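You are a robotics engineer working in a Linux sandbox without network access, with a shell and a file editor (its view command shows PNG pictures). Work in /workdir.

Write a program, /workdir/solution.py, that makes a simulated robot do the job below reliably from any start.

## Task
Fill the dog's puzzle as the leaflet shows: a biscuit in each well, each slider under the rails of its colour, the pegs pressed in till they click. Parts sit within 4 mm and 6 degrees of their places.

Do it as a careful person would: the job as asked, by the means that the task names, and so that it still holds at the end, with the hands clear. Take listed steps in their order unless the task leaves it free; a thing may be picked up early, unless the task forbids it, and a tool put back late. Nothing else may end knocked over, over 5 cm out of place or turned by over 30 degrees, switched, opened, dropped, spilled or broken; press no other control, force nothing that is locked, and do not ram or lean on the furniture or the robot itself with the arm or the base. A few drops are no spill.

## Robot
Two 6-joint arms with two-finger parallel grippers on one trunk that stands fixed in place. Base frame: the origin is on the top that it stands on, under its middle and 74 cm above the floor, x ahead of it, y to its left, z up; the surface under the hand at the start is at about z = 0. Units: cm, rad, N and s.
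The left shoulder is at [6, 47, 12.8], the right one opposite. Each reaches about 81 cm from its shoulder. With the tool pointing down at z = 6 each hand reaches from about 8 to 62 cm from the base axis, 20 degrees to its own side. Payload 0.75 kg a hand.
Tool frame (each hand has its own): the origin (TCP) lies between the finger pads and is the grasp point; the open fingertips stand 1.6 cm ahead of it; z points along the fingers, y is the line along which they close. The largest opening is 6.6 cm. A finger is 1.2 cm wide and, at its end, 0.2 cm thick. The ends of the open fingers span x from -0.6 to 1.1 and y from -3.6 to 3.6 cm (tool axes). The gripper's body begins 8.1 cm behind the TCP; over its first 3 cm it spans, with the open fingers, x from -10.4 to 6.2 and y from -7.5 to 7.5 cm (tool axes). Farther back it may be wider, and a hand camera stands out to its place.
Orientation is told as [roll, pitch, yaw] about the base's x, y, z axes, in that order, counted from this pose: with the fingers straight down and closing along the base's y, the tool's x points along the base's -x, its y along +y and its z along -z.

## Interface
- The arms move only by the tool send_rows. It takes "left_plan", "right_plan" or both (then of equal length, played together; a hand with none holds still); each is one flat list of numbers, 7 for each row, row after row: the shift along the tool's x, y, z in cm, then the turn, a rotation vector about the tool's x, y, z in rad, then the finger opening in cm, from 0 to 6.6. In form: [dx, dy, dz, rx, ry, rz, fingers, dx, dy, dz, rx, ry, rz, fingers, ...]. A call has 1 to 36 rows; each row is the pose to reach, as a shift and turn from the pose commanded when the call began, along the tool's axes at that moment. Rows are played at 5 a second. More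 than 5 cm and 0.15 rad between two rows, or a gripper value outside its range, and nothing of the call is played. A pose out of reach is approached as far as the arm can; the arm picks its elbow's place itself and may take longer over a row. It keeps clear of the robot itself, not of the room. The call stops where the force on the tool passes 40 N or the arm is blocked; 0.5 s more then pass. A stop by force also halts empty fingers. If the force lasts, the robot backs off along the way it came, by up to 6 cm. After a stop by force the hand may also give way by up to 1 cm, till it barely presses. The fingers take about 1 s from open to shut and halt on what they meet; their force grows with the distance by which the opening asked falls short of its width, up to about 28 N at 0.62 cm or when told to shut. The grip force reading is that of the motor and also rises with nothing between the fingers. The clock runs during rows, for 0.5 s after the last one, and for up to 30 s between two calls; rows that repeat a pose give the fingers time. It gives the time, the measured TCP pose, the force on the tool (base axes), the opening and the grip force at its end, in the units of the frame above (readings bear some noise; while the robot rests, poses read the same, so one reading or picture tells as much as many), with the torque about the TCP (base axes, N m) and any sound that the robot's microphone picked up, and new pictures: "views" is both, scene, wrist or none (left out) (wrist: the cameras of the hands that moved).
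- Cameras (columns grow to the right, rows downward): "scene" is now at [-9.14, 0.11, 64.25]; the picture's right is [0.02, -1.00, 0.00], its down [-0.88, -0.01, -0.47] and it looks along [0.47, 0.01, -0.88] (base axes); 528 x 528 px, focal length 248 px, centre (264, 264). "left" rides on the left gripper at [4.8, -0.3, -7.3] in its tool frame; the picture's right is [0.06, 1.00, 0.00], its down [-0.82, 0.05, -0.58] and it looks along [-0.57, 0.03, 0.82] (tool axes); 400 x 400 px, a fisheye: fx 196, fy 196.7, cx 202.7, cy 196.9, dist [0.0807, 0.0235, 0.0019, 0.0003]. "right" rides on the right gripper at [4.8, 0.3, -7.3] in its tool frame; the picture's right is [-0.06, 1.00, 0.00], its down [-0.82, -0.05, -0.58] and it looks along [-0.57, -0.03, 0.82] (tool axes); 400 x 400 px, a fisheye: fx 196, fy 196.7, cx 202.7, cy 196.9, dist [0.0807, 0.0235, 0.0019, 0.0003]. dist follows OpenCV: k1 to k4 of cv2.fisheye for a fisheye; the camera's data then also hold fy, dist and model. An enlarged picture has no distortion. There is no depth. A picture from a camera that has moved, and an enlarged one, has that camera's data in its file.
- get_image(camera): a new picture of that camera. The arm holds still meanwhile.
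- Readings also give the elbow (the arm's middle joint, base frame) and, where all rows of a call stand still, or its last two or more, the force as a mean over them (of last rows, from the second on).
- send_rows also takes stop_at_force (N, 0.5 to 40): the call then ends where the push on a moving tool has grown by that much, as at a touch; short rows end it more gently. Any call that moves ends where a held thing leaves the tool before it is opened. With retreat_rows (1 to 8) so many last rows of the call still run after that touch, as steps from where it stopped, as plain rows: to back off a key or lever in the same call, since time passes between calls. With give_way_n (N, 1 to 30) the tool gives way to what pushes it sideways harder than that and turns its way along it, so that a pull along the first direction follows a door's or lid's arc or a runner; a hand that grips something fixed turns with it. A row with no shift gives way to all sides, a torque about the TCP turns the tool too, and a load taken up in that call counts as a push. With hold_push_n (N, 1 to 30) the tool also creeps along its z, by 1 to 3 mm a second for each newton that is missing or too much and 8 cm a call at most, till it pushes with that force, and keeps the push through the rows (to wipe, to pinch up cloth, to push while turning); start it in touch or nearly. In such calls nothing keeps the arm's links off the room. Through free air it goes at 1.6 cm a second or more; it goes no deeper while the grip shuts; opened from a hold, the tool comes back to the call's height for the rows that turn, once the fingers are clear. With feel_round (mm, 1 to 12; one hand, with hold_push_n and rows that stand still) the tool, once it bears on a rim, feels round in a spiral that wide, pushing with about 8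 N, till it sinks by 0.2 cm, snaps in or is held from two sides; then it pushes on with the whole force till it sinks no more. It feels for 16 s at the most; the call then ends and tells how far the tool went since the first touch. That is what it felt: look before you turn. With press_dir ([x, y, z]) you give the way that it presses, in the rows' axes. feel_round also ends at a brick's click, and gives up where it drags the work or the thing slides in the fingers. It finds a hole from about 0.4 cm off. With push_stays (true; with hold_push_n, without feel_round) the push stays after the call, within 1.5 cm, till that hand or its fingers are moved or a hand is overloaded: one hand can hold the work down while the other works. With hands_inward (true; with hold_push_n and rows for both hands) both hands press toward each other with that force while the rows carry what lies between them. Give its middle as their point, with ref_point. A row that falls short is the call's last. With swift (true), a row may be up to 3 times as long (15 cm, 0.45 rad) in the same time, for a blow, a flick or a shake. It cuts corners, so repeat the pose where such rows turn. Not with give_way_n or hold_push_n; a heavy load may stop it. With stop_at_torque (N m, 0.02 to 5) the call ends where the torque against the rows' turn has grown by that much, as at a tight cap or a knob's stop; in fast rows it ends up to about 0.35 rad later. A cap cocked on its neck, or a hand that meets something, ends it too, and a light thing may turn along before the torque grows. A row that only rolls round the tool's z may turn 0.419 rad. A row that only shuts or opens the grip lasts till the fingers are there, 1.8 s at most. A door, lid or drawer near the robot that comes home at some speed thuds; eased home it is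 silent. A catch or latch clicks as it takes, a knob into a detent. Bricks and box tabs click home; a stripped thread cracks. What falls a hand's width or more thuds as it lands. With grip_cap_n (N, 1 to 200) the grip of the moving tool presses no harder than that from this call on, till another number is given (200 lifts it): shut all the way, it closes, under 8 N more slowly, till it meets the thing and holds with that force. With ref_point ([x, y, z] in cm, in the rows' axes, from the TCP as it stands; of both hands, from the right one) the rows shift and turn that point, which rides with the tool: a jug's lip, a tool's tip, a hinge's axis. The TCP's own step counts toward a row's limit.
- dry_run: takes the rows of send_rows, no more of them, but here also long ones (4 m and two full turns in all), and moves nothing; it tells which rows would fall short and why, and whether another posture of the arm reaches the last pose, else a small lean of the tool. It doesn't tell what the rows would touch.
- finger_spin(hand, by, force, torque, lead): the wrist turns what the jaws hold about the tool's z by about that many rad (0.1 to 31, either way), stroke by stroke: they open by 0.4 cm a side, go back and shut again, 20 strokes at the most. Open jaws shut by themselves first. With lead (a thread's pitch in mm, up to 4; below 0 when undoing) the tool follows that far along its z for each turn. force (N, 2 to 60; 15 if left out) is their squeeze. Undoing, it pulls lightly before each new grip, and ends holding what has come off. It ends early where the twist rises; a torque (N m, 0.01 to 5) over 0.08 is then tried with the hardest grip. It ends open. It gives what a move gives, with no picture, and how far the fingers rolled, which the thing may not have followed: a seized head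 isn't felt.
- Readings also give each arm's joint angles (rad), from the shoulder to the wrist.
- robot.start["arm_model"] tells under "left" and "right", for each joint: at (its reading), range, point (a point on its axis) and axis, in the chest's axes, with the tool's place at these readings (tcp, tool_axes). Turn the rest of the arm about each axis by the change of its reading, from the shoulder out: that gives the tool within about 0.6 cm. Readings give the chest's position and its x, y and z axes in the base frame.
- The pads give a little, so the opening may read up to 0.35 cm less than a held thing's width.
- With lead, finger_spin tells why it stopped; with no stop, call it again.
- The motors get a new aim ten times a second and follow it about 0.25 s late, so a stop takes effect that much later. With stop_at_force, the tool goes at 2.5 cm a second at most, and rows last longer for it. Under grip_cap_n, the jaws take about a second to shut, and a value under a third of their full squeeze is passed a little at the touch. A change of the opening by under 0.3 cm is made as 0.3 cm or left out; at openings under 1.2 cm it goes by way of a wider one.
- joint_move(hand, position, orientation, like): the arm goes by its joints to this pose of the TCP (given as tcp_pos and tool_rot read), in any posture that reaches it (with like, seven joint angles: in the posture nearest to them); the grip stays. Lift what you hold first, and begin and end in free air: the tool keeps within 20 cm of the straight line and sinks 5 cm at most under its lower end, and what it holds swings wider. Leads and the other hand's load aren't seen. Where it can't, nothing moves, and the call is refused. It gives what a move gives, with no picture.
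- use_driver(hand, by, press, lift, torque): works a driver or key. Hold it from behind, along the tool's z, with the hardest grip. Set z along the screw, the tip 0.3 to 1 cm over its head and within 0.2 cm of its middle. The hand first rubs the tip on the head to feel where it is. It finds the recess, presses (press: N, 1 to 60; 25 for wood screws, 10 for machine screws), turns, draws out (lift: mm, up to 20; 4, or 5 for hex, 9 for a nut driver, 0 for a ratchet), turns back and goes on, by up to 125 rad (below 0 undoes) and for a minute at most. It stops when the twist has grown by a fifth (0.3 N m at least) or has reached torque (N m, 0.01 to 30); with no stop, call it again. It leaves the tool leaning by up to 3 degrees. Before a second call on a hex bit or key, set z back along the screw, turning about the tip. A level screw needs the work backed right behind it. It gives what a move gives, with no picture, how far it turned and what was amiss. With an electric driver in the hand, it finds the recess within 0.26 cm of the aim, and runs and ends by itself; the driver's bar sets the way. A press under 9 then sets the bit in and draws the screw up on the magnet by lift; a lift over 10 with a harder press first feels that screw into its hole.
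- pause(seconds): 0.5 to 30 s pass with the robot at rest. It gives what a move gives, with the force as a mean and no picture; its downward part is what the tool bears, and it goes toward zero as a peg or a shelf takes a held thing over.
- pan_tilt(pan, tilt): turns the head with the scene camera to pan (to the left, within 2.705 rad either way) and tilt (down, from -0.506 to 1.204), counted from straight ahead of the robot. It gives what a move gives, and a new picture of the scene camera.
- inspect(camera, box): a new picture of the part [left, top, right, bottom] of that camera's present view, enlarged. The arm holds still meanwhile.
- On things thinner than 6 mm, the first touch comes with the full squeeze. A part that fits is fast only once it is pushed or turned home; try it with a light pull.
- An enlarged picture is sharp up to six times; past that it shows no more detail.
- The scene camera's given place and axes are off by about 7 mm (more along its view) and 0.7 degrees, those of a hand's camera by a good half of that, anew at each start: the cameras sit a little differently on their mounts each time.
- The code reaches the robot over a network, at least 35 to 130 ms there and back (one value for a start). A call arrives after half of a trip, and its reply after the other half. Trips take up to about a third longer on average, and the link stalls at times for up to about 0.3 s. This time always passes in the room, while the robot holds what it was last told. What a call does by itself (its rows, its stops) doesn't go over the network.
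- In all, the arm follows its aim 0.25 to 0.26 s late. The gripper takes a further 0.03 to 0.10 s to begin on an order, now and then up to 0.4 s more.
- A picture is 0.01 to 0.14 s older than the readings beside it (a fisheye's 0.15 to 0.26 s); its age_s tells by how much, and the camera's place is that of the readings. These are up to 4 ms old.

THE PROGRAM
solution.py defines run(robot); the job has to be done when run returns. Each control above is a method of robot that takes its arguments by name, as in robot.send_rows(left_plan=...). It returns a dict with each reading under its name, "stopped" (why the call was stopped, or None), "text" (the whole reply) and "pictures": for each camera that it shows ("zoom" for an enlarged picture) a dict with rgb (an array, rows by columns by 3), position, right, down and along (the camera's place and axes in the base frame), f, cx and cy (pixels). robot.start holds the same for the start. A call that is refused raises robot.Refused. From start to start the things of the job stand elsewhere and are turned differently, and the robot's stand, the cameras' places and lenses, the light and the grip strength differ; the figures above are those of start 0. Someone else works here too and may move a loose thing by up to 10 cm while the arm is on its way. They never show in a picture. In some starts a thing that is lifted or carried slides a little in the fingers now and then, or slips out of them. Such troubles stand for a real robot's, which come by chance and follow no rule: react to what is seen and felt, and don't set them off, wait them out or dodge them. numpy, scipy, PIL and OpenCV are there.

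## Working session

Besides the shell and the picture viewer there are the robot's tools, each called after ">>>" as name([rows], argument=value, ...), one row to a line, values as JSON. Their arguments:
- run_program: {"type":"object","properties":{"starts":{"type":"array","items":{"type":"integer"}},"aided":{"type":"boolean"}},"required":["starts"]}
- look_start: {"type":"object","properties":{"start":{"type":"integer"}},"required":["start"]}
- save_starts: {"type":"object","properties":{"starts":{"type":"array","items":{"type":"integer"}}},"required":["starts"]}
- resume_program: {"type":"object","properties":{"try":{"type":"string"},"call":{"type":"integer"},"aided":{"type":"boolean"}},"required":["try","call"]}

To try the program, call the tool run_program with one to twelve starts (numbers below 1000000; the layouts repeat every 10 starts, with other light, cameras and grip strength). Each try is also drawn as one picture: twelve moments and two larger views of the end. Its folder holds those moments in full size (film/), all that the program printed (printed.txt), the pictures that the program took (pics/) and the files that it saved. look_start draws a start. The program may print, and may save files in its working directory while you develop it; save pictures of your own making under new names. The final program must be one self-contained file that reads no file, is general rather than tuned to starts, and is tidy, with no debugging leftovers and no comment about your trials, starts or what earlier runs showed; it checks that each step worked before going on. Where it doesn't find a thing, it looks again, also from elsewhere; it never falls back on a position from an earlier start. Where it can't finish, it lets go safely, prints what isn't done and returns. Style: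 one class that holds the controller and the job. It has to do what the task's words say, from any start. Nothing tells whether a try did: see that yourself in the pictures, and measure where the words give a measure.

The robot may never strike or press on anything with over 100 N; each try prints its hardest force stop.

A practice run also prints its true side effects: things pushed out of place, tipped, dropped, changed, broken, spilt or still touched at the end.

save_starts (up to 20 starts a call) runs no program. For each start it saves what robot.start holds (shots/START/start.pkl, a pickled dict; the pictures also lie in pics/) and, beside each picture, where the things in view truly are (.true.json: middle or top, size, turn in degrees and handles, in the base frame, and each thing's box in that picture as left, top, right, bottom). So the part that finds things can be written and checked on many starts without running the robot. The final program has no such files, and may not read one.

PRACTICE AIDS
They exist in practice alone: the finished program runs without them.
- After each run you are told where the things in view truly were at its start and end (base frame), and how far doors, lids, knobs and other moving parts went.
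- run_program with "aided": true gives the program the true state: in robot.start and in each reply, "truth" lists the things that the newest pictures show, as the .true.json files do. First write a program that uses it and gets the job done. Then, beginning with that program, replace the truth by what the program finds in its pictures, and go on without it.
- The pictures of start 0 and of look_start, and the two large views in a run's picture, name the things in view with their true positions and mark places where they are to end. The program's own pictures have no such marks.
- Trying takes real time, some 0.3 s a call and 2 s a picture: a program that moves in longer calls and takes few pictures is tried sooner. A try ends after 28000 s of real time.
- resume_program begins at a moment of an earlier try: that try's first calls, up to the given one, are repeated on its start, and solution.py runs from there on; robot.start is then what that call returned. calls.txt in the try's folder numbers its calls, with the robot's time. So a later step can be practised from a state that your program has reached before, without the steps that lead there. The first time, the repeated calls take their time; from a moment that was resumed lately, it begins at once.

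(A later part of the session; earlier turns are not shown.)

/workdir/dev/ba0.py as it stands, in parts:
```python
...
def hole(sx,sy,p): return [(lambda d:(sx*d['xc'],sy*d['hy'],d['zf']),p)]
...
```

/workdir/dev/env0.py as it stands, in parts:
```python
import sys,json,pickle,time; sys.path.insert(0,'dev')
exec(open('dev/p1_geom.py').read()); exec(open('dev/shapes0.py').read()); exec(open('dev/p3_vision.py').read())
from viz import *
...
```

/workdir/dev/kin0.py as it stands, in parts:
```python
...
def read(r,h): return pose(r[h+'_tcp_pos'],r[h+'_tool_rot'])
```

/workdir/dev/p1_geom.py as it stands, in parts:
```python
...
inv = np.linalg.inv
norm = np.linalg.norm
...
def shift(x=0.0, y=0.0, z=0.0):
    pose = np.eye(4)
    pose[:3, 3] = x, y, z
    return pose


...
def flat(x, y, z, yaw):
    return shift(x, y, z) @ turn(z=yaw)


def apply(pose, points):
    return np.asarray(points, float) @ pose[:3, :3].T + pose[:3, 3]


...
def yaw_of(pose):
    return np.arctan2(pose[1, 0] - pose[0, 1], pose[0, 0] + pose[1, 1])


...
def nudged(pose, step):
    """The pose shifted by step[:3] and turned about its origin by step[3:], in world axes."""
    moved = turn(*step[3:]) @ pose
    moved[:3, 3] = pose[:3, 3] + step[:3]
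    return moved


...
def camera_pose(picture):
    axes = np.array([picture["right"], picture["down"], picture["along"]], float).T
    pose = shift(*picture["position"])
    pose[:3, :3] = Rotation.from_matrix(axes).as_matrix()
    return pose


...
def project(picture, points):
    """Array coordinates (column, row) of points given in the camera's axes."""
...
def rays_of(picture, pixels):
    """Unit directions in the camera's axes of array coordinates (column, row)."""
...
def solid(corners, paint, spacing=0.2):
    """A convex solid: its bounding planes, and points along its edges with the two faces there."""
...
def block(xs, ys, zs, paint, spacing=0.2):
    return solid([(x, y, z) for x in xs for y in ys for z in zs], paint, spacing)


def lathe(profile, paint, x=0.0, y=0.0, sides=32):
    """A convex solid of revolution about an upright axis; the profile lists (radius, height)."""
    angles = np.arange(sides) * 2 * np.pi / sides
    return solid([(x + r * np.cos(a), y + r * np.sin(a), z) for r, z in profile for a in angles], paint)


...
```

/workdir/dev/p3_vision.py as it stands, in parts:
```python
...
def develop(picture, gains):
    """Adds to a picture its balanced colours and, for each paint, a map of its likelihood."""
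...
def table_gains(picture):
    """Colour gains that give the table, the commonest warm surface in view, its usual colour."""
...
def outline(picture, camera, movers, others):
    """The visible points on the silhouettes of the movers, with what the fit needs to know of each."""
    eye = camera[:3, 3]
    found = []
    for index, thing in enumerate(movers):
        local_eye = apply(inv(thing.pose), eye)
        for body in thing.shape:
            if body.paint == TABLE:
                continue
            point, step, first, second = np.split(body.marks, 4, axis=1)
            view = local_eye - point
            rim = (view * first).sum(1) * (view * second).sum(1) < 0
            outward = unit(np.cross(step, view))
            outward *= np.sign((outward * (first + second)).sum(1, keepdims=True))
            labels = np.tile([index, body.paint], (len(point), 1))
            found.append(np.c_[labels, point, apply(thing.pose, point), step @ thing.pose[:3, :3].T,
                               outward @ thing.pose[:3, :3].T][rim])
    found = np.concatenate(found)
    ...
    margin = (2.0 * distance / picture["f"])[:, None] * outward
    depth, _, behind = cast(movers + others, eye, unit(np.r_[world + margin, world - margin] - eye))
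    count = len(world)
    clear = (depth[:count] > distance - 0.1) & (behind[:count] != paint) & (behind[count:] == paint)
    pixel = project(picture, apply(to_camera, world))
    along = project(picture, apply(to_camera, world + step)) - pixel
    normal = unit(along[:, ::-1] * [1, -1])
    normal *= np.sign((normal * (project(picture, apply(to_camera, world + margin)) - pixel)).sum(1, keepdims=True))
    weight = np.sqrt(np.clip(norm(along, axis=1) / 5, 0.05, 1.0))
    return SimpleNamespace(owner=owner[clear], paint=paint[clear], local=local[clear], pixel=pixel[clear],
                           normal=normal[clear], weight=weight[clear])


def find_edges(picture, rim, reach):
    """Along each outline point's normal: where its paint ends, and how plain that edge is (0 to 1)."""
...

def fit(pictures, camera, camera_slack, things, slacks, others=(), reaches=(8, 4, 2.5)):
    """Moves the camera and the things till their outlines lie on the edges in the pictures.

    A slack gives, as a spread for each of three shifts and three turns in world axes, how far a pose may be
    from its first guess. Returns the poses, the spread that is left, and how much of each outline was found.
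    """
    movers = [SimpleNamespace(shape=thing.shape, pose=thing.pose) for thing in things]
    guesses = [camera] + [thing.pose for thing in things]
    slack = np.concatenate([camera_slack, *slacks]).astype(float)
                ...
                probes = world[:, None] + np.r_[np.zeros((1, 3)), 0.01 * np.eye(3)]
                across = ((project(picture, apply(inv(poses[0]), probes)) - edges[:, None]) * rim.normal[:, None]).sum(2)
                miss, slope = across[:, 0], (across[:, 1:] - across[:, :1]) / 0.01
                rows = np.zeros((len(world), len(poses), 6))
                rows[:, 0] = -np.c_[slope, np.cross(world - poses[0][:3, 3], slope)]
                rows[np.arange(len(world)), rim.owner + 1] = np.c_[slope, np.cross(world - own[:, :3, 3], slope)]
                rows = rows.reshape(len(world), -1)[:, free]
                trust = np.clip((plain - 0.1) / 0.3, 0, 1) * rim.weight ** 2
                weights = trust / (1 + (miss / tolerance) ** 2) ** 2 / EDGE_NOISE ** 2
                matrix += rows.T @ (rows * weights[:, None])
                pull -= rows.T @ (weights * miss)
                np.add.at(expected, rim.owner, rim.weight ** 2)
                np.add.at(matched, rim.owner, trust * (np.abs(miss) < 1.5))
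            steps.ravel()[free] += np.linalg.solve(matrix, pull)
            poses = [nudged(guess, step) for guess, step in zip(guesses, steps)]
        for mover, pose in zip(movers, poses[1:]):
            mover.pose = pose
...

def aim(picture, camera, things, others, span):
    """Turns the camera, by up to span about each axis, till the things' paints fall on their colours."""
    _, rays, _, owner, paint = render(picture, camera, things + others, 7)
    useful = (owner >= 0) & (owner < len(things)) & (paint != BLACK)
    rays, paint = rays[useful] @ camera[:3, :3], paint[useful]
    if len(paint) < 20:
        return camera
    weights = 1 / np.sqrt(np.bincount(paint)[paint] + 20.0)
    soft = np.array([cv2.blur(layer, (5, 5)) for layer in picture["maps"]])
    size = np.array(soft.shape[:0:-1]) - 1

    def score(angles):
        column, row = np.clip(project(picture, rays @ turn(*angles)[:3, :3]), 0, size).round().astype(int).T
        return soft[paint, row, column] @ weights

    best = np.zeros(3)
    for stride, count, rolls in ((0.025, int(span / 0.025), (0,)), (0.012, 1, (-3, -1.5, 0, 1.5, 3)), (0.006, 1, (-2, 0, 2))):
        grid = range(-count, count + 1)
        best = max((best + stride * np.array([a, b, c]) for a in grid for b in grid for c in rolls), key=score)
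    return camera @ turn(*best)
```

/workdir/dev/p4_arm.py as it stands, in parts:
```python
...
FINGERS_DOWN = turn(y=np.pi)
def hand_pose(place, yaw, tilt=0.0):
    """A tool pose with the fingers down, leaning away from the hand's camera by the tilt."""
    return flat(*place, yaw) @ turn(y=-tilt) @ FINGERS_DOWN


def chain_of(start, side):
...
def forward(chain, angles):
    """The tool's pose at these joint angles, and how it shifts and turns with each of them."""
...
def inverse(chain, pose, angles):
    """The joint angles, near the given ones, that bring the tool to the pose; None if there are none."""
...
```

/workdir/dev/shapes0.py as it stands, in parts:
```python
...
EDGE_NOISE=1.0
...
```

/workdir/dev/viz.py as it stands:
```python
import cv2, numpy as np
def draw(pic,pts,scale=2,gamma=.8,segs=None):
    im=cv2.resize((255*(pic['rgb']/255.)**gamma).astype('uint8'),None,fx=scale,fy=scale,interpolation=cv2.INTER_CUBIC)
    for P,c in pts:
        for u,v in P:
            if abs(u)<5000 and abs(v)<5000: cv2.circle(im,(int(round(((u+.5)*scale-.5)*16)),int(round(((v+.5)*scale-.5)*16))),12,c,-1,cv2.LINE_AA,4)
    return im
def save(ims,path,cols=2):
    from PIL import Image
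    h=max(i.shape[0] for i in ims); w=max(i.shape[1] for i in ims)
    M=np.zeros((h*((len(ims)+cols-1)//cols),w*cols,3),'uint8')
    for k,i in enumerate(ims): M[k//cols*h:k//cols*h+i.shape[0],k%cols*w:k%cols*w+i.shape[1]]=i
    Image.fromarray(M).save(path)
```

```bash
cd /workdir; cat > /tmp/t10.py <<'E'
exec(open('dev/env0.py').read()); exec(open('dev/p4_arm.py').read())
import glob
st=pickle.load(open('shots/0/start.pkl','rb')); ch=chain_of(st,'right')
q=inverse(ch,hand_pose([33.8,-8.06,1.76],1.,0),np.array([1,0,1.7,0,1.4,0])); T,J=forward(ch,q)
for F,M,l in(([-9.98,-12.45,34.17],[-.66,.43,.01],[-3,35,3,0,-34,0]),([-4.53,-5.2,20.13],[-.23,.19,.02],[-3,18,-4,0,-12,0]),([-3.18,-3.18,15.22],[-.31,.23,-.01],[-3,6,-2,0,-9,-1]),([.72,1.35,1.98],[-.07,.08,-.02],[-2,-3,-5,0,3,1])):
    print(-J.T@np.r_[np.array(F)/100,M],l)
for s in range(10):
    T=json.load(open(glob.glob(f'shots/{s}/pics/*scene*.true.json')[0])); T=T if isinstance(T,list) else T.get('things',T)
    lf=[t for t in T if t['name']=='leaflet'][0]; pg=[t for t in T if t['name']=='locking peg']; bd=[t for t in T if 'dog' in t['name']][0]
    Lp=flat(*lf['centre'][:2],0,np.radians(lf['yaw']+90)); d=[apply(inv(Lp),p['centre'])[:2] for p in pg]
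    B=flat(*bd['centre'][:2],0,np.radians(bd['yaw']+90)); by=yaw_of(B)
    st=pickle.load(open(f'shots/{s}/start.pkl','rb')); out=[]
    for h,sg,pts in(('right',1,[(4,3.6,7),(4,7.7,10),(4,-7.7,10)]),('left',-1,[(4,-10,8),(-4,-10,8),(4,10,8)])):
        ch=chain_of(st,h)
        for p in pts:
            for t in range(0,50,5):
                q=inverse(ch,hand_pose(apply(B,p),by+sg*np.pi/2,np.radians(t)),np.array([sg,0,1.7,0,1.4,0]))
                if q is not None and q[2]>.85: break
            out.append(t)
    print(s,'leaflet size',lf['size'],'peg gap to its front',[(round(-x-lf['size'][1]/2,1),round(y)) for x,y in d],'tilts',out)
E
python /tmp/t10.py | sed 's/np.float64//g'
```

```text
[-0.437 13.805  3.091 -0.127 -3.969  0.01 ] [-3, 35, 3, 0, -34, 0]
[-0.339  8.577  2.826 -0.13  -1.669  0.02 ] [-3, 18, -4, 0, -12, 0]
[-0.345  6.407  2.227 -0.144 -1.272 -0.01 ] [-3, 6, -2, 0, -9, -1]
[-0.075  1.011  0.934 -0.066  0.199 -0.02 ] [-2, -3, -5, 0, 3, 1]
0 leaflet size [42.0, 19.3, 26.5] peg gap to its front [((12.1), 16), ((12.7), 8), ((5.6), 15), ((6.2), 7)] tilts [0, 10, 0, 20, 15, 0]
1 leaflet size [42.0, 19.3, 26.5] peg gap to its front [((15.4), 15), ((14.9), 7), ((8.9), 16), ((8.4), 8)] tilts [0, 15, 0, 15, 10, 0]
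2 leaflet size [42.0, 19.3, 26.5] peg gap to its front [((15.1), 16), ((16.4), 8), ((8.7), 15), ((9.9), 7)] tilts [5, 20, 0, 20, 10, 0]
3 leaflet size [42.0, 19.3, 26.5] peg gap to its front [((12.2), 14), ((12.2), 6), ((5.7), 14), ((5.7), 6)] tilts [0, 5, 0, 15, 10, 0]
4 leaflet size [42.0, 19.3, 26.5] peg gap to its front [((16.2), 12), ((16.1), 4), ((9.7), 12), ((9.6), 4)] tilts [0, 15, 0, 20, 10, 0]
5 leaflet size [42.0, 19.3, 26.5] peg gap to its front [((16.4), 16), ((17.4), 8), ((10.0), 15), ((11.1), 7)] tilts [0, 10, 0, 15, 10, 0]
6 leaflet size [42.0, 19.3, 26.5] peg gap to its front [((17.4), 16), ((18.8), 8), ((10.9), 15), ((12.3), 7)] tilts [0, 10, 0, 15, 15, 0]
7 leaflet size [42.0, 19.3, 26.5] peg gap to its front [((14.4), 16), ((14.8), 8), ((8.0), 15), ((8.3), 7)] tilts [10, 20, 0, 15, 10, 0]
8 leaflet size [42.0, 19.3, 26.5] peg gap to its front [((14.1), 17), ((14.5), 9), ((7.6), 17), ((8.0), 9)] tilts [0, 15, 0, 15, 10, 0]
9 leaflet size [42.0, 19.3, 26.5] peg gap to its front [((16.8), 13), ((16.3), 5), ((10.3), 13), ((9.9), 5)] tilts [0, 0, 0, 35, 25, 0]
```

```bash
cd /workdir; cp dev/p3_vision.py dev/p3_vision_old.py; sed -i 's#dev/p3_vision.py#dev/p3_vision_old.py#' dev/env0.py
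cat > dev/p2_shapes.py <<'E'


# ---------------------------------------------------------------- the things of the job

RED, YELLOW, BLUE, GREEN, WOOD, TRAY, BAKE, WHITE, BLACK, TABLE = range(10)
COLOURS = {RED: "red", YELLOW: "yellow", BLUE: "blue", GREEN: "green"}
TABLE_COLOUR = (148, 117, 75)
PAINTS = {  # the spread of each paint's tint, and its colours from deep shade to full light
    RED: (0.20, [(46, 3, 2), (79, 6, 4), (117, 13, 8), (157, 25, 18), (190, 55, 45)]),
    YELLOW: (0.16, [(56, 35, 2), (106, 71, 6), (149, 106, 13), (181, 137, 25), (235, 190, 55)]),
    BLUE: (0.22, [(2, 7, 29), (6, 18, 52), (13, 35, 85), (27, 56, 118), (60, 95, 175)]),
    GREEN: (0.22, [(5, 26, 4), (12, 47, 10), (22, 74, 20), (40, 105, 38), (75, 145, 70)]),
    WOOD: (0.10, [(22, 8, 3), (55, 25, 8), (94, 51, 20), (118, 69, 32), (165, 110, 70)]),
    TRAY: (0.08, [(18, 20, 19), (33, 37, 37), (49, 54, 56), (75, 82, 86)]),
    BAKE: (0.07, [(55, 34, 9), (77, 49, 16), (135, 95, 45), (184, 139, 72), (245, 198, 115)]),
    WHITE: (0.08, [(70, 63, 52), (146, 133, 112), (204, 193, 174), (255, 250, 240)]),
    BLACK: (0.10, [(0, 0, 0), (7, 5, 4), (11, 9, 7), (25, 22, 18)]),
    TABLE: (0.07, [(70, 50, 26), (99, 73, 40), (145, 112, 68), (177, 144, 96), (220, 182, 130)]),
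}

# The puzzle's frame has y along its two channels. Each half of a channel is a bay with a well, rails and a hole.
BAYS = [(1, 1), (-1, 1), (1, -1), (-1, -1)]
HALF_BOARD = np.array([8.5, 13.5])
CHANNEL_X, WELL_Y, HOLE_Y, ENTRY_Y = 4.0, 3.6, 7.72, 10.0
TRAY_TOP, WELL_FLOOR, HOLE_FLOOR, CHANNEL_FLOOR, RIDGE_TOP, RAIL_TOP = 0.9, 0.6, 0.6, 2.4, 3.06, 3.5


def board_shape(paints):
    """The puzzle with rails of these paints, bay by bay; wells and holes are drawn as dark patches."""
    (half_x, half_y), patch = HALF_BOARD, (CHANNEL_FLOOR, CHANNEL_FLOOR + 0.01)
    ridge = (CHANNEL_FLOOR - 0.01, RIDGE_TOP)
    shape = [block((-half_x, half_x), (-half_y, half_y), (0, CHANNEL_FLOOR), WOOD, 0.4),
             block((-7, 7), (-0.6, 0.6), ridge, WOOD, 0.4)]
    shape += [block(xs, (-half_y, half_y), ridge, WOOD, 0.4) for xs in ((-half_x, -6.4), (-1.6, 1.6), (6.4, half_x))]
    for (side, end), paint in zip(BAYS, paints):
        x = side * CHANNEL_X
        shape += [block((x + k * 1.85, x + k * 3.15), (end * 0.6, end * 6.3), (3.08, RAIL_TOP), paint) for k in (1, -1)]
        shape.append(block((x - 1.44, x + 1.44), (end * 1.2, end * 6.0), patch, BLACK))
        shape.append(lathe([(0.96, z) for z in patch], BLACK, x, end * HOLE_Y))
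    return shape


def slider_shape(paint):
    plate = [(i * x, j * y, z) for x, y in ((2.98, 2.04), (2.73, 2.29)) for i in (1, -1) for j in (1, -1) for z in (0, 0.58)]
    return [solid(plate, paint), lathe([(1.1, 0.58), (1.1, 2.68), (0.78, 3.0)], paint)]


def biscuit_shape():
    waist = [(x, j * y, z) for x in (-1.55, 1.55) for j in (1, -1)
             for y, z in ((0.43, 0.05), (0.58, 0.15), (0.58, 1.09), (0.43, 1.24))]
    return [solid(waist, BAKE)] + [lathe([(0.54, 0), (0.54, 1.2), (0.46, 1.28)], BAKE, x, y, 20)
                                   for x in (-1.555, 1.555) for y in (-0.475, 0.475)]


def peg_shape():
    return [lathe([(0.75, 0), (0.9, 0.15), (0.9, 3.46)], WHITE),
            lathe([(1.22, 3.46), (1.35, 3.62), (1.35, 4.8), (0.93, 5.22)], WHITE)]


def jaw_shapes(opening, sections, paint, spacing):
    """A solid on each jaw, through cross sections (z, least x, greatest x, inner y, outer y) in the tool frame."""
    return [solid([(x, side * (opening / 2 + y), z) for z, *bounds in sections for x in bounds[:2] for y in bounds[2:]],
                  paint, spacing) for side in (1, -1)]


def finger_shape(opening):
    return jaw_shapes(opening, [(1.6, -0.16, 0.85, -0.015, 0.145), (-3.8, -2.1, 1.92, 0.535, 2.565)], BLACK, 0.2)


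def palm_shape(opening):
    sections = [(-3.6, -2.5, 2.2, 0.45, 2.6), (-4.6, -3, 3, 0.5, 2.9), (-5.8, -3, 3.1, 0.5, 3), (-8.1, -2.2, 2.2, 0.6, 3)]
    return jaw_shapes(opening, sections, BLACK, 5) + [block((-3, 2.6), (-7.5, 7.5), (-11, -7.7), BLACK, 5)]


def thing(shape, pose, **facts):
    return SimpleNamespace(shape=shape, pose=pose, **facts)


SHAPES = {BAKE: biscuit_shape(), WHITE: peg_shape(), **{paint: slider_shape(paint) for paint in COLOURS}}
E
python - <<'E'
s=open('dev/p3_vision.py').read()
s=s.replace('''            if body.paint == TABLE:
                continue
''','')
s=s.replace(" / EDGE_NOISE ** 2","")
s=s.replace('''def fit(pictures, camera, camera_slack, things, slacks, others=(), reaches=(8, 4, 2.5)):''','''def fit(picture, camera, camera_slack, things, slacks, riders=(), reaches=(8, 4, 2.5)):''')
a=s.index('def fit('); b=s.index('def aim(')
s=s[:a]+'''def riding(camera, riders):
    return [thing(rider.shape, camera @ rider.pose) for rider in riders]


def fit(picture, camera, camera_slack, things, slacks, riders=(), reaches=(8, 4, 2.5)):
    """Moves the camera and the things till their outlines lie on the edges in the picture.

    A slack gives, as a spread for each of three shifts and three turns in world axes, how far a pose may be
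    from its first guess. Riders, posed in the camera's axes, only hide what is behind them.
    Returns the poses, how much of each outline should show, and the share of that which was found.
    """
    guesses = [camera] + [item.pose for item in things]
    slack = np.concatenate([camera_slack, *slacks]).astype(float)
    free = slack > 0
    steps = np.zeros((len(guesses), 6))
    poses = list(guesses)
    expected = matched = np.zeros(len(things))
    for reach in reaches:
        movers = [thing(item.shape, pose) for item, pose in zip(things, poses[1:])]
        rim = outline(picture, poses[0], movers, riding(poses[0], riders))
        if not len(rim.pixel):
            break
        edges, plain = find_edges(picture, rim, reach)
        trust = np.clip((plain - 0.1) / 0.3, 0, 1) * rim.weight
        for tolerance in np.geomspace(reach, max(0.6, reach / 5), 4):
            own = np.array(poses[1:])[rim.owner]
            world = np.einsum("nij,nj->ni", own[:, :3, :3], rim.local) + own[:, :3, 3]
            probes = world[:, None] + np.r_[np.zeros((1, 3)), 0.01 * np.eye(3)]
            across = ((project(picture, apply(inv(poses[0]), probes)) - edges[:, None]) * rim.normal[:, None]).sum(2)
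            miss, slope = across[:, 0], (across[:, 1:] - across[:, :1]) / 0.01
            rows = np.zeros((len(world), len(poses), 6))
            rows[:, 0] = -np.c_[slope, np.cross(world - poses[0][:3, 3], slope)]
            rows[np.arange(len(world)), rim.owner + 1] = np.c_[slope, np.cross(world - own[:, :3, 3], slope)]
            rows = rows.reshape(len(world), -1)[:, free]
            weights = trust / (1 + (miss / tolerance) ** 2) ** 2
            matrix = rows.T @ (rows * weights[:, None]) + np.diag(1 / slack[free] ** 2)
            pull = rows.T @ (weights * miss) + steps.ravel()[free] / slack[free] ** 2
            steps.ravel()[free] -= np.linalg.solve(matrix, pull)
            poses = [nudged(guess, step) for guess, step in zip(guesses, steps)]
        expected = np.bincount(rim.owner, rim.weight, len(things))
        matched = np.bincount(rim.owner, trust * (np.abs(miss) < 1.5), len(things))
    return SimpleNamespace(camera=poses[0], poses=poses[1:], expected=expected, share=matched / (expected + 1))


'''+s[b:]
s=s.replace("weight = np.sqrt(np.clip(norm(along, axis=1) / 5, 0.05, 1.0))","weight = np.clip(norm(along, axis=1) / 5, 0.05, 1.0)")
s=s.replace('''def aim(picture, camera, things, others, span):''','''def aim(picture, camera, things, riders, span):''').replace("things + others, 7)","things + riding(camera, riders), 7)")
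s+='''

# ---------------------------------------------------------------- searching the scene picture

def ground_point(picture, camera, pixel, height):
    ray = camera[:3, :3] @ rays_of(picture, pixel)
    return camera[:3, 3] + ray * (height - camera[2, 3]) / ray[2]


def silhouette(picture, camera, item, corner, side):
    """A square mask, from this corner of the picture on, of the pixels that the thing covers."""
    mask = np.zeros((side, side), np.uint8)
    for body in item.shape:
        pixels = project(picture, apply(inv(camera) @ item.pose, body.corners)) - corner
        cv2.fillConvexPoly(mask, cv2.convexHull(np.int32(pixels * 16)), 1, shift=4)
    return mask


def peaks(like, width, least):
    """The pixels at which a map, blurred over this width, peaks above the least value; the highest first."""
    soft = cv2.blur(cv2.blur(like, (width, width)), (width, width))
    rows, columns = np.nonzero((soft > least) & (soft >= cv2.dilate(soft, np.ones((width, width)))))
    return np.c_[columns, rows][np.argsort(-soft[rows, columns])]


def best_match(picture, camera, like, pixel, shape, attitudes, level):
    """The pose, in one of the attitudes on a top at this level, in which a shape stands out best near a pixel.

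    Returns how well it stands out in the map (0 to 1), and that pose.
    """
    corners = np.concatenate([body.corners for body in shape])
    middle = (corners.min(0) + corners.max(0)) / 2
    scale = picture["f"] / (ground_point(picture, camera, pixel, level) - camera[:3, 3]).dot(camera[:3, 2])
    radius = 1.3 * scale * norm(corners - middle, axis=1).max()
    half, play = int(radius) + 6, int(radius / 3)
    window = cv2.getRectSubPix(like, (2 * (half + play) + 1,) * 2, tuple(map(float, pixel)))
    best = (0.0, None)
    for attitude in attitudes:
        centre = apply(attitude, middle)
        height = level + centre[2] - apply(attitude, corners)[:, 2].min()
        pose = shift(*(ground_point(picture, camera, pixel, height) - centre)) @ attitude
        mask = silhouette(picture, camera, thing(shape, pose), pixel - half, 2 * half + 1)
        ring = cv2.dilate(mask, np.ones((9, 9))) - mask
        response = cv2.matchTemplate(window, np.float32(mask / mask.sum() - ring / ring.sum()), cv2.TM_CCORR)
        _, score, _, offset = cv2.minMaxLoc(response)
        if score > best[0]:
            best = score, shift(*(ground_point(picture, camera, pixel + offset - play, height) - centre)) @ attitude
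    return best
'''
open('dev/p3_vision.py','w').write(s)
E
cat > dev/x2.py <<'E'
import pickle
def run(robot):
    st=robot.start; out=dict(start=st)
    for h,s in(('left',1),('right',-1)):
        pose=hand_pose([22,s*42,22],s*.6)
        r=robot.joint_move(hand=h,position=pose[:3,3].tolist(),orientation=Rotation.from_matrix((pose@FINGERS_DOWN)[:3,:3]).as_euler('xyz').tolist(),like=st[h+'_joint angles'])
    out['read']=robot.pause(seconds=.5)
    sc=st['pictures']['scene']; top=int(project(sc,apply(inv(camera_pose(sc)),[23,0,0]))[1]-88)
    out['tiles']=[robot.inspect(camera='scene',box=[k*176,top,k*176+176,top+176])['pictures']['zoom'] for k in range(3)]
    out['hands']={h:robot.get_image(camera=h)['pictures'][h] for h in('left','right')}
    print([(t['f'],t['cx'],t['cy'],t['rgb'].shape) for t in out['tiles']])
    pickle.dump(out,open('log.pkl','wb'))
E
cat dev/p1_geom.py dev/p4_arm.py dev/x2.py > solution.py
```

```text
(no output)
```

>>> run_program(starts=[11,12,15,16,18,19], aided=true)

```text
start 11: the program ran to its end; ended at 6 s after 8 calls; force stops 0; side effects: none; picture: runs/009_start11/film.png
truly, at the start (base frame, cm): dog puzzle board middle [20.7, 0.8, 1.7], turned -85.0 degrees; bone biscuit middle [19.1, -19.6, 1.6], turned 5.0 degrees; red slider middle [20.0, 21.9, 2.4], turned -90.0 degrees; bone biscuit middle [19.1, -24.5, 1.6], turned -5.0 degrees; yellow slider middle [20.0, 31.5, 2.4], turned -90.0 degrees; bone biscuit middle [19.1, -29.4, 1.6], turned 5.0 degrees; blue slider middle [29.0, 21.9, 2.4], turned -90.0 degrees; bone biscuit middle [19.2, -34.3, 1.6], turned -5.0 degrees; green slider middle [29.0, 31.5, 2.4], turned -90.0 degrees; locking peg middle [26.9, -22.9, 3.5], turned -90.0 degrees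; locking peg middle [27.0, -30.9, 3.5], turned -90.0 degrees; locking peg middle [33.4, -22.8, 3.5], turned -90.0 degrees; locking peg middle [33.5, -30.8, 3.5], turned -90.0 degrees; leaflet middle [51.1, -39.6, 13.3], turned -93.0 degrees; slider board middle [24.5, 26.7, 0.5], turned -90.0 degrees; biscuit board middle [25.9, -26.9, 1.1], turned -90.0 degrees
truly, at the end (base frame, cm): dog puzzle board middle [20.7, 0.8, 1.7], turned -85.0 degrees; bone biscuit middle [19.1, -19.6, 1.6], turned 5.0 degrees; red slider middle [20.0, 21.9, 2.4], turned -90.0 degrees; bone biscuit middle [19.1, -24.5, 1.6], turned -5.0 degrees; yellow slider middle [20.0, 31.5, 2.4], turned -90.0 degrees; bone biscuit middle [19.1, -29.4, 1.6], turned 5.0 degrees; blue slider middle [29.0, 21.9, 2.4], turned -90.0 degrees; bone biscuit middle [19.2, -34.3, 1.6], turned -5.0 degrees; green slider middle [29.0, 31.5, 2.4], turned -90.0 degrees; locking peg middle [26.9, -22.9, 3.5], turned -90.0 degrees; locking peg middle [27.0, -30.9, 3.5], turned -90.0 degrees; locking peg middle [33.4, -22.8, 3.5], turned -90.0 degrees; locking peg middle [33.5, -30.8, 3.5], turned -90.0 degrees; biscuit board middle [25.9, -26.9, 1.1], turned -90.0 degrees; slider board middle [24.5, 26.7, 0.5], turned -90.0 degrees; leaflet middle [51.1, -39.6, 13.3], turned -93.0 degrees
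[(760.8, 792.0, 228.0, (528, 528, 3)), (760.8, 264.0, 228.0, (528, 528, 3)), (760.8, -264.0, 228.0, (528, 528, 3))]

start 12: the program ran to its end; ended at 4 s after 8 calls; force stops 0; side effects: none; picture: runs/009_start12/film.png
truly, at the start (base frame, cm): dog puzzle board middle [25.5, 0.5, 1.7], turned -96.0 degrees; bone biscuit middle [20.1, -19.9, 1.6], turned -2.0 degrees; red slider middle [20.0, 21.9, 2.4], turned -90.0 degrees; bone biscuit middle [19.5, -24.7, 1.6], turned -12.0 degrees; yellow slider middle [20.0, 31.5, 2.4], turned -90.0 degrees; bone biscuit middle [19.0, -29.6, 1.6], turned -2.0 degrees; blue slider middle [29.0, 21.9, 2.4], turned -90.0 degrees; bone biscuit middle [18.4, -34.5, 1.6], turned -12.0 degrees; green slider middle [29.0, 31.5, 2.4], turned -90.0 degrees; locking peg middle [27.5, -24.0, 3.5], turned -97.0 degrees; locking peg middle [26.5, -32.0, 3.5], turned -97.0 degrees; locking peg middle [33.9, -24.8, 3.5], turned -97.0 degrees; locking peg middle [33.0, -32.7, 3.5], turned -97.0 degrees; biscuit board middle [26.0, -27.9, 1.1], turned -97.0 degrees; slider board middle [24.5, 26.7, 0.5], turned -90.0 degrees; leaflet middle [52.8, -39.2, 13.3], turned -88.0 degrees
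truly, at the end (base frame, cm): dog puzzle board middle [25.5, 0.5, 1.7], turned -96.0 degrees; bone biscuit middle [20.1, -19.9, 1.6], turned -2.0 degrees; red slider middle [20.0, 21.9, 2.4], turned -90.0 degrees; bone biscuit middle [19.5, -24.7, 1.6], turned -12.0 degrees; yellow slider middle [20.0, 31.5, 2.4], turned -90.0 degrees; bone biscuit middle [19.0, -29.6, 1.6], turned -2.0 degrees; blue slider middle [29.0, 21.9, 2.4], turned -90.0 degrees; bone biscuit middle [18.4, -34.5, 1.6], turned -12.0 degrees; green slider middle [29.0, 31.5, 2.4], turned -90.0 degrees; locking peg middle [27.5, -24.0, 3.5], turned -97.0 degrees; locking peg middle [26.5, -32.0, 3.5], turned -97.0 degrees; locking peg middle [33.9, -24.8, 3.5], turned -97.0 degrees; locking peg middle [33.0, -32.7, 3.5], turned -97.0 degrees; slider board middle [24.5, 26.7, 0.5], turned -90.0 degrees; biscuit board middle [26.0, -27.9, 1.1], turned -97.0 degrees; leaflet middle [52.8, -39.2, 13.3], turned -88.0 degrees
[(737.7, 792.0, 282.0, (528, 528, 3)), (737.7, 264.0, 282.0, (528, 528, 3)), (737.7, -264.0, 282.0, (528, 528, 3))]

start 15: the program ran to its end; ended at 4 s after 8 calls; force stops 0; side effects: none; picture: runs/009_start15/film.png
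truly, at the start (base frame, cm): dog puzzle board middle [20.0, 0.3, 1.7], turned -88.0 degrees; bone biscuit middle [21.0, -20.2, 1.6], turned 0.0 degrees; red slider middle [18.4, 23.1, 2.4], turned -97.0 degrees; bone biscuit middle [20.6, -25.1, 1.6], turned -10.0 degrees; yellow slider middle [19.6, 32.6, 2.4], turned -97.0 degrees; bone biscuit middle [20.2, -30.0, 1.6], turned 0.0 degrees; blue slider middle [27.3, 22.0, 2.4], turned -97.0 degrees; bone biscuit middle [19.8, -34.9, 1.6], turned -10.0 degrees; green slider middle [28.5, 31.5, 2.4], turned -97.0 degrees; locking peg middle [28.5, -24.2, 3.5], turned -95.0 degrees; locking peg middle [27.9, -32.1, 3.5], turned -95.0 degrees; locking peg middle [35.0, -24.7, 3.5], turned -95.0 degrees; locking peg middle [34.3, -32.7, 3.5], turned -95.0 degrees; leaflet middle [55.4, -39.1, 13.3], turned -87.0 degrees; biscuit board middle [27.2, -28.1, 1.1], turned -95.0 degrees; slider board middle [23.5, 27.3, 0.5], turned -97.0 degrees
truly, at the end (base frame, cm): dog puzzle board middle [20.0, 0.3, 1.7], turned -88.0 degrees; bone biscuit middle [21.0, -20.2, 1.6], turned 0.0 degrees; red slider middle [18.4, 23.1, 2.4], turned -97.0 degrees; bone biscuit middle [20.6, -25.1, 1.6], turned -10.0 degrees; yellow slider middle [19.6, 32.6, 2.4], turned -97.0 degrees; bone biscuit middle [20.2, -30.0, 1.6], turned 0.0 degrees; blue slider middle [27.3, 22.0, 2.4], turned -97.0 degrees; bone biscuit middle [19.8, -34.9, 1.6], turned -10.0 degrees; green slider middle [28.5, 31.5, 2.4], turned -97.0 degrees; locking peg middle [28.5, -24.2, 3.5], turned -95.0 degrees; locking peg middle [27.9, -32.1, 3.5], turned -95.0 degrees; locking peg middle [35.0, -24.7, 3.5], turned -95.0 degrees; locking peg middle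 [34.3, -32.7, 3.5], turned -95.0 degrees; biscuit board middle [27.2, -28.1, 1.1], turned -95.0 degrees; slider board middle [23.5, 27.3, 0.5], turned -97.0 degrees; leaflet middle [55.4, -39.1, 13.3], turned -87.0 degrees
[(738.3, 792.0, 276.0, (528, 528, 3)), (738.3, 264.0, 276.0, (528, 528, 3)), (738.3, -264.0, 276.0, (528, 528, 3))]

start 16: the program ran to its end; ended at 5 s after 8 calls; force stops 0; side effects: none; picture: runs/009_start16/film.png
truly, at the start (base frame, cm): dog puzzle board middle [20.2, -0.2, 1.7], turned -81.0 degrees; bone biscuit middle [20.9, -20.0, 1.6], turned -3.0 degrees; red slider middle [20.0, 21.9, 2.4], turned -90.0 degrees; bone biscuit middle [20.3, -24.9, 1.6], turned -13.0 degrees; yellow slider middle [20.0, 31.5, 2.4], turned -90.0 degrees; bone biscuit middle [19.6, -29.7, 1.6], turned -3.0 degrees; blue slider middle [29.0, 21.9, 2.4], turned -90.0 degrees; bone biscuit middle [18.9, -34.6, 1.6], turned -13.0 degrees; green slider middle [29.0, 31.5, 2.4], turned -90.0 degrees; locking peg middle [28.2, -24.4, 3.5], turned -98.0 degrees; locking peg middle [27.1, -32.3, 3.5], turned -98.0 degrees; locking peg middle [34.7, -25.2, 3.5], turned -98.0 degrees; locking peg middle [33.6, -33.2, 3.5], turned -98.0 degrees; leaflet middle [55.8, -39.5, 13.3], turned -88.0 degrees; biscuit board middle [26.7, -28.2, 1.1], turned -98.0 degrees; slider board middle [24.5, 26.7, 0.5], turned -90.0 degrees
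truly, at the end (base frame, cm): dog puzzle board middle [20.2, -0.2, 1.7], turned -81.0 degrees; bone biscuit middle [20.9, -20.0, 1.6], turned -3.0 degrees; red slider middle [20.0, 21.9, 2.4], turned -90.0 degrees; bone biscuit middle [20.3, -24.9, 1.6], turned -13.0 degrees; yellow slider middle [20.0, 31.5, 2.4], turned -90.0 degrees; bone biscuit middle [19.6, -29.7, 1.6], turned -3.0 degrees; blue slider middle [29.0, 21.9, 2.4], turned -90.0 degrees; bone biscuit middle [18.9, -34.6, 1.6], turned -13.0 degrees; green slider middle [29.0, 31.5, 2.4], turned -90.0 degrees; locking peg middle [28.2, -24.4, 3.5], turned -98.0 degrees; locking peg middle [27.1, -32.3, 3.5], turned -98.0 degrees; locking peg middle [34.7, -25.2, 3.5], turned -98.0 degrees; locking peg middle [33.6, -33.2, 3.5], turned -98.0 degrees; biscuit board middle [26.7, -28.2, 1.1], turned -98.0 degrees; slider board middle [24.5, 26.7, 0.5], turned -90.0 degrees; leaflet middle [55.8, -39.5, 13.3], turned -88.0 degrees
[(728.4, 792.0, 234.0, (528, 528, 3)), (728.4, 264.0, 234.0, (528, 528, 3)), (728.4, -264.0, 234.0, (528, 528, 3))]

start 18: the program ran to its end; ended at 5 s after 8 calls; force stops 0; side effects: none; picture: runs/009_start18/film.png
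truly, at the start (base frame, cm): dog puzzle board middle [21.5, 0.3, 1.7], turned -96.0 degrees; bone biscuit middle [18.5, -20.5, 1.6], turned 8.0 degrees; red slider middle [19.1, 22.9, 2.4], turned -94.0 degrees; bone biscuit middle [18.7, -25.4, 1.6], turned -2.0 degrees; yellow slider middle [19.8, 32.4, 2.4], turned -94.0 degrees; bone biscuit middle [18.9, -30.3, 1.6], turned 8.0 degrees; blue slider middle [28.1, 22.2, 2.4], turned -94.0 degrees; bone biscuit middle [19.1, -35.2, 1.6], turned -2.0 degrees; green slider middle [28.8, 31.8, 2.4], turned -94.0 degrees; locking peg middle [26.4, -23.4, 3.5], turned -87.0 degrees; locking peg middle [26.8, -31.4, 3.5], turned -87.0 degrees; locking peg middle [32.9, -23.2, 3.5], turned -87.0 degrees; locking peg middle [33.3, -31.1, 3.5], turned -87.0 degrees; leaflet middle [51.8, -37.9, 13.3], turned -84.0 degrees; biscuit board middle [25.6, -27.5, 1.1], turned -87.0 degrees; slider board middle [23.9, 27.3, 0.5], turned -94.0 degrees
truly, at the end (base frame, cm): dog puzzle board middle [21.5, 0.3, 1.7], turned -96.0 degrees; bone biscuit middle [18.5, -20.5, 1.6], turned 8.0 degrees; red slider middle [19.1, 22.9, 2.4], turned -94.0 degrees; bone biscuit middle [18.7, -25.4, 1.6], turned -2.0 degrees; yellow slider middle [19.8, 32.4, 2.4], turned -94.0 degrees; bone biscuit middle [18.9, -30.3, 1.6], turned 8.0 degrees; blue slider middle [28.1, 22.2, 2.4], turned -94.0 degrees; bone biscuit middle [19.1, -35.2, 1.6], turned -2.0 degrees; green slider middle [28.8, 31.8, 2.4], turned -94.0 degrees; locking peg middle [26.4, -23.4, 3.5], turned -87.0 degrees; locking peg middle [26.8, -31.4, 3.5], turned -87.0 degrees; locking peg middle [32.9, -23.2, 3.5], turned -87.0 degrees; locking peg middle [33.3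, -31.1, 3.5], turned -87.0 degrees; slider board middle [23.9, 27.3, 0.5], turned -94.0 degrees; biscuit board middle [25.6, -27.5, 1.1], turned -87.0 degrees; leaflet middle [51.8, -37.9, 13.3], turned -84.0 degrees
[(717.6, 792.0, 198.0, (528, 528, 3)), (717.6, 264.0, 198.0, (528, 528, 3)), (717.6, -264.0, 198.0, (528, 528, 3))]

start 19: the program ran to its end; ended at 5 s after 8 calls; force stops 0; side effects: none; picture: runs/009_start19/film.png
truly, at the start (base frame, cm): dog puzzle board middle [22.7, -5.4, 1.7], turned -94.0 degrees; bone biscuit middle [19.9, -24.9, 1.6], turned 5.0 degrees; red slider middle [20.0, 16.9, 2.4], turned -90.0 degrees; bone biscuit middle [19.9, -29.8, 1.6], turned -5.0 degrees; yellow slider middle [20.0, 26.5, 2.4], turned -90.0 degrees; bone biscuit middle [19.9, -34.7, 1.6], turned 5.0 degrees; blue slider middle [29.0, 16.9, 2.4], turned -90.0 degrees; bone biscuit middle [19.9, -39.6, 1.6], turned -5.0 degrees; green slider middle [29.0, 26.5, 2.4], turned -90.0 degrees; locking peg middle [27.7, -28.2, 3.5], turned -90.0 degrees; locking peg middle [27.7, -36.2, 3.5], turned -90.0 degrees; locking peg middle [34.2, -28.2, 3.5], turned -90.0 degrees; locking peg middle [34.2, -36.2, 3.5], turned -90.0 degrees; leaflet middle [53.4, -42.6, 13.3], turned -93.0 degrees; biscuit board middle [26.7, -32.2, 1.1], turned -90.0 degrees; slider board middle [24.5, 21.7, 0.5], turned -90.0 degrees
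truly, at the end (base frame, cm): dog puzzle board middle [22.7, -5.4, 1.7], turned -94.0 degrees; bone biscuit middle [19.9, -24.9, 1.6], turned 5.0 degrees; red slider middle [20.0, 16.9, 2.4], turned -90.0 degrees; bone biscuit middle [19.9, -29.8, 1.6], turned -5.0 degrees; yellow slider middle [20.0, 26.5, 2.4], turned -90.0 degrees; bone biscuit middle [19.9, -34.7, 1.6], turned 5.0 degrees; blue slider middle [29.0, 16.9, 2.4], turned -90.0 degrees; bone biscuit middle [19.9, -39.6, 1.6], turned -5.0 degrees; green slider middle [29.0, 26.5, 2.4], turned -90.0 degrees; locking peg middle [27.7, -28.2, 3.5], turned -90.0 degrees; locking peg middle [27.7, -36.2, 3.5], turned -90.0 degrees; locking peg middle [34.2, -28.2, 3.5], turned -90.0 degrees; locking peg middle [34.2, -36.2, 3.5], turned -90.0 degrees; biscuit board middle [26.7, -32.2, 1.1], turned -90.0 degrees; slider board middle [24.5, 21.7, 0.5], turned -90.0 degrees; leaflet middle [53.4, -42.6, 13.3], turned -93.0 degrees
[(822.3, 792.0, 303.0, (528, 528, 3)), (822.3, 264.0, 303.0, (528, 528, 3)), (822.3, -264.0, 303.0, (528, 528, 3))]
```

```bash
cd /workdir; cat > /tmp/t11.py <<'E'
import sys,json,pickle,time,glob; sys.path.insert(0,'dev')
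for f in 'p1_geom p2_shapes p3_vision p4_arm'.split(): exec(open(f'dev/{f}.py').read())
from viz import *
np.set_printoptions(precision=2,suppress=True,linewidth=170)
ims=[]
for d in sorted(glob.glob('runs/009_*'))[:3]:
    o=pickle.load(open(d+'/log.pkl','rb')); p=dict(o['tiles'][0],rgb=np.hstack([t['rgb'] for t in o['tiles']])); p=develop(p,table_gains(p))
    PAL=np.array([(255,0,0),(255,255,0),(0,0,255),(0,255,0),(140,70,20),(70,90,120),(255,160,200),(255,255,255),(0,0,0),(170,170,120)],float)
    ims+=[cv2.resize(i,None,fx=.6,fy=.6,interpolation=cv2.INTER_AREA) for i in (p['rgb'],np.einsum('khw,kc->hwc',p['maps'],PAL).clip(0,255).astype('uint8'))]
save(ims,'/tmp/a.png',2)
E
python /tmp/t11.py
```

```text
(no output)
```

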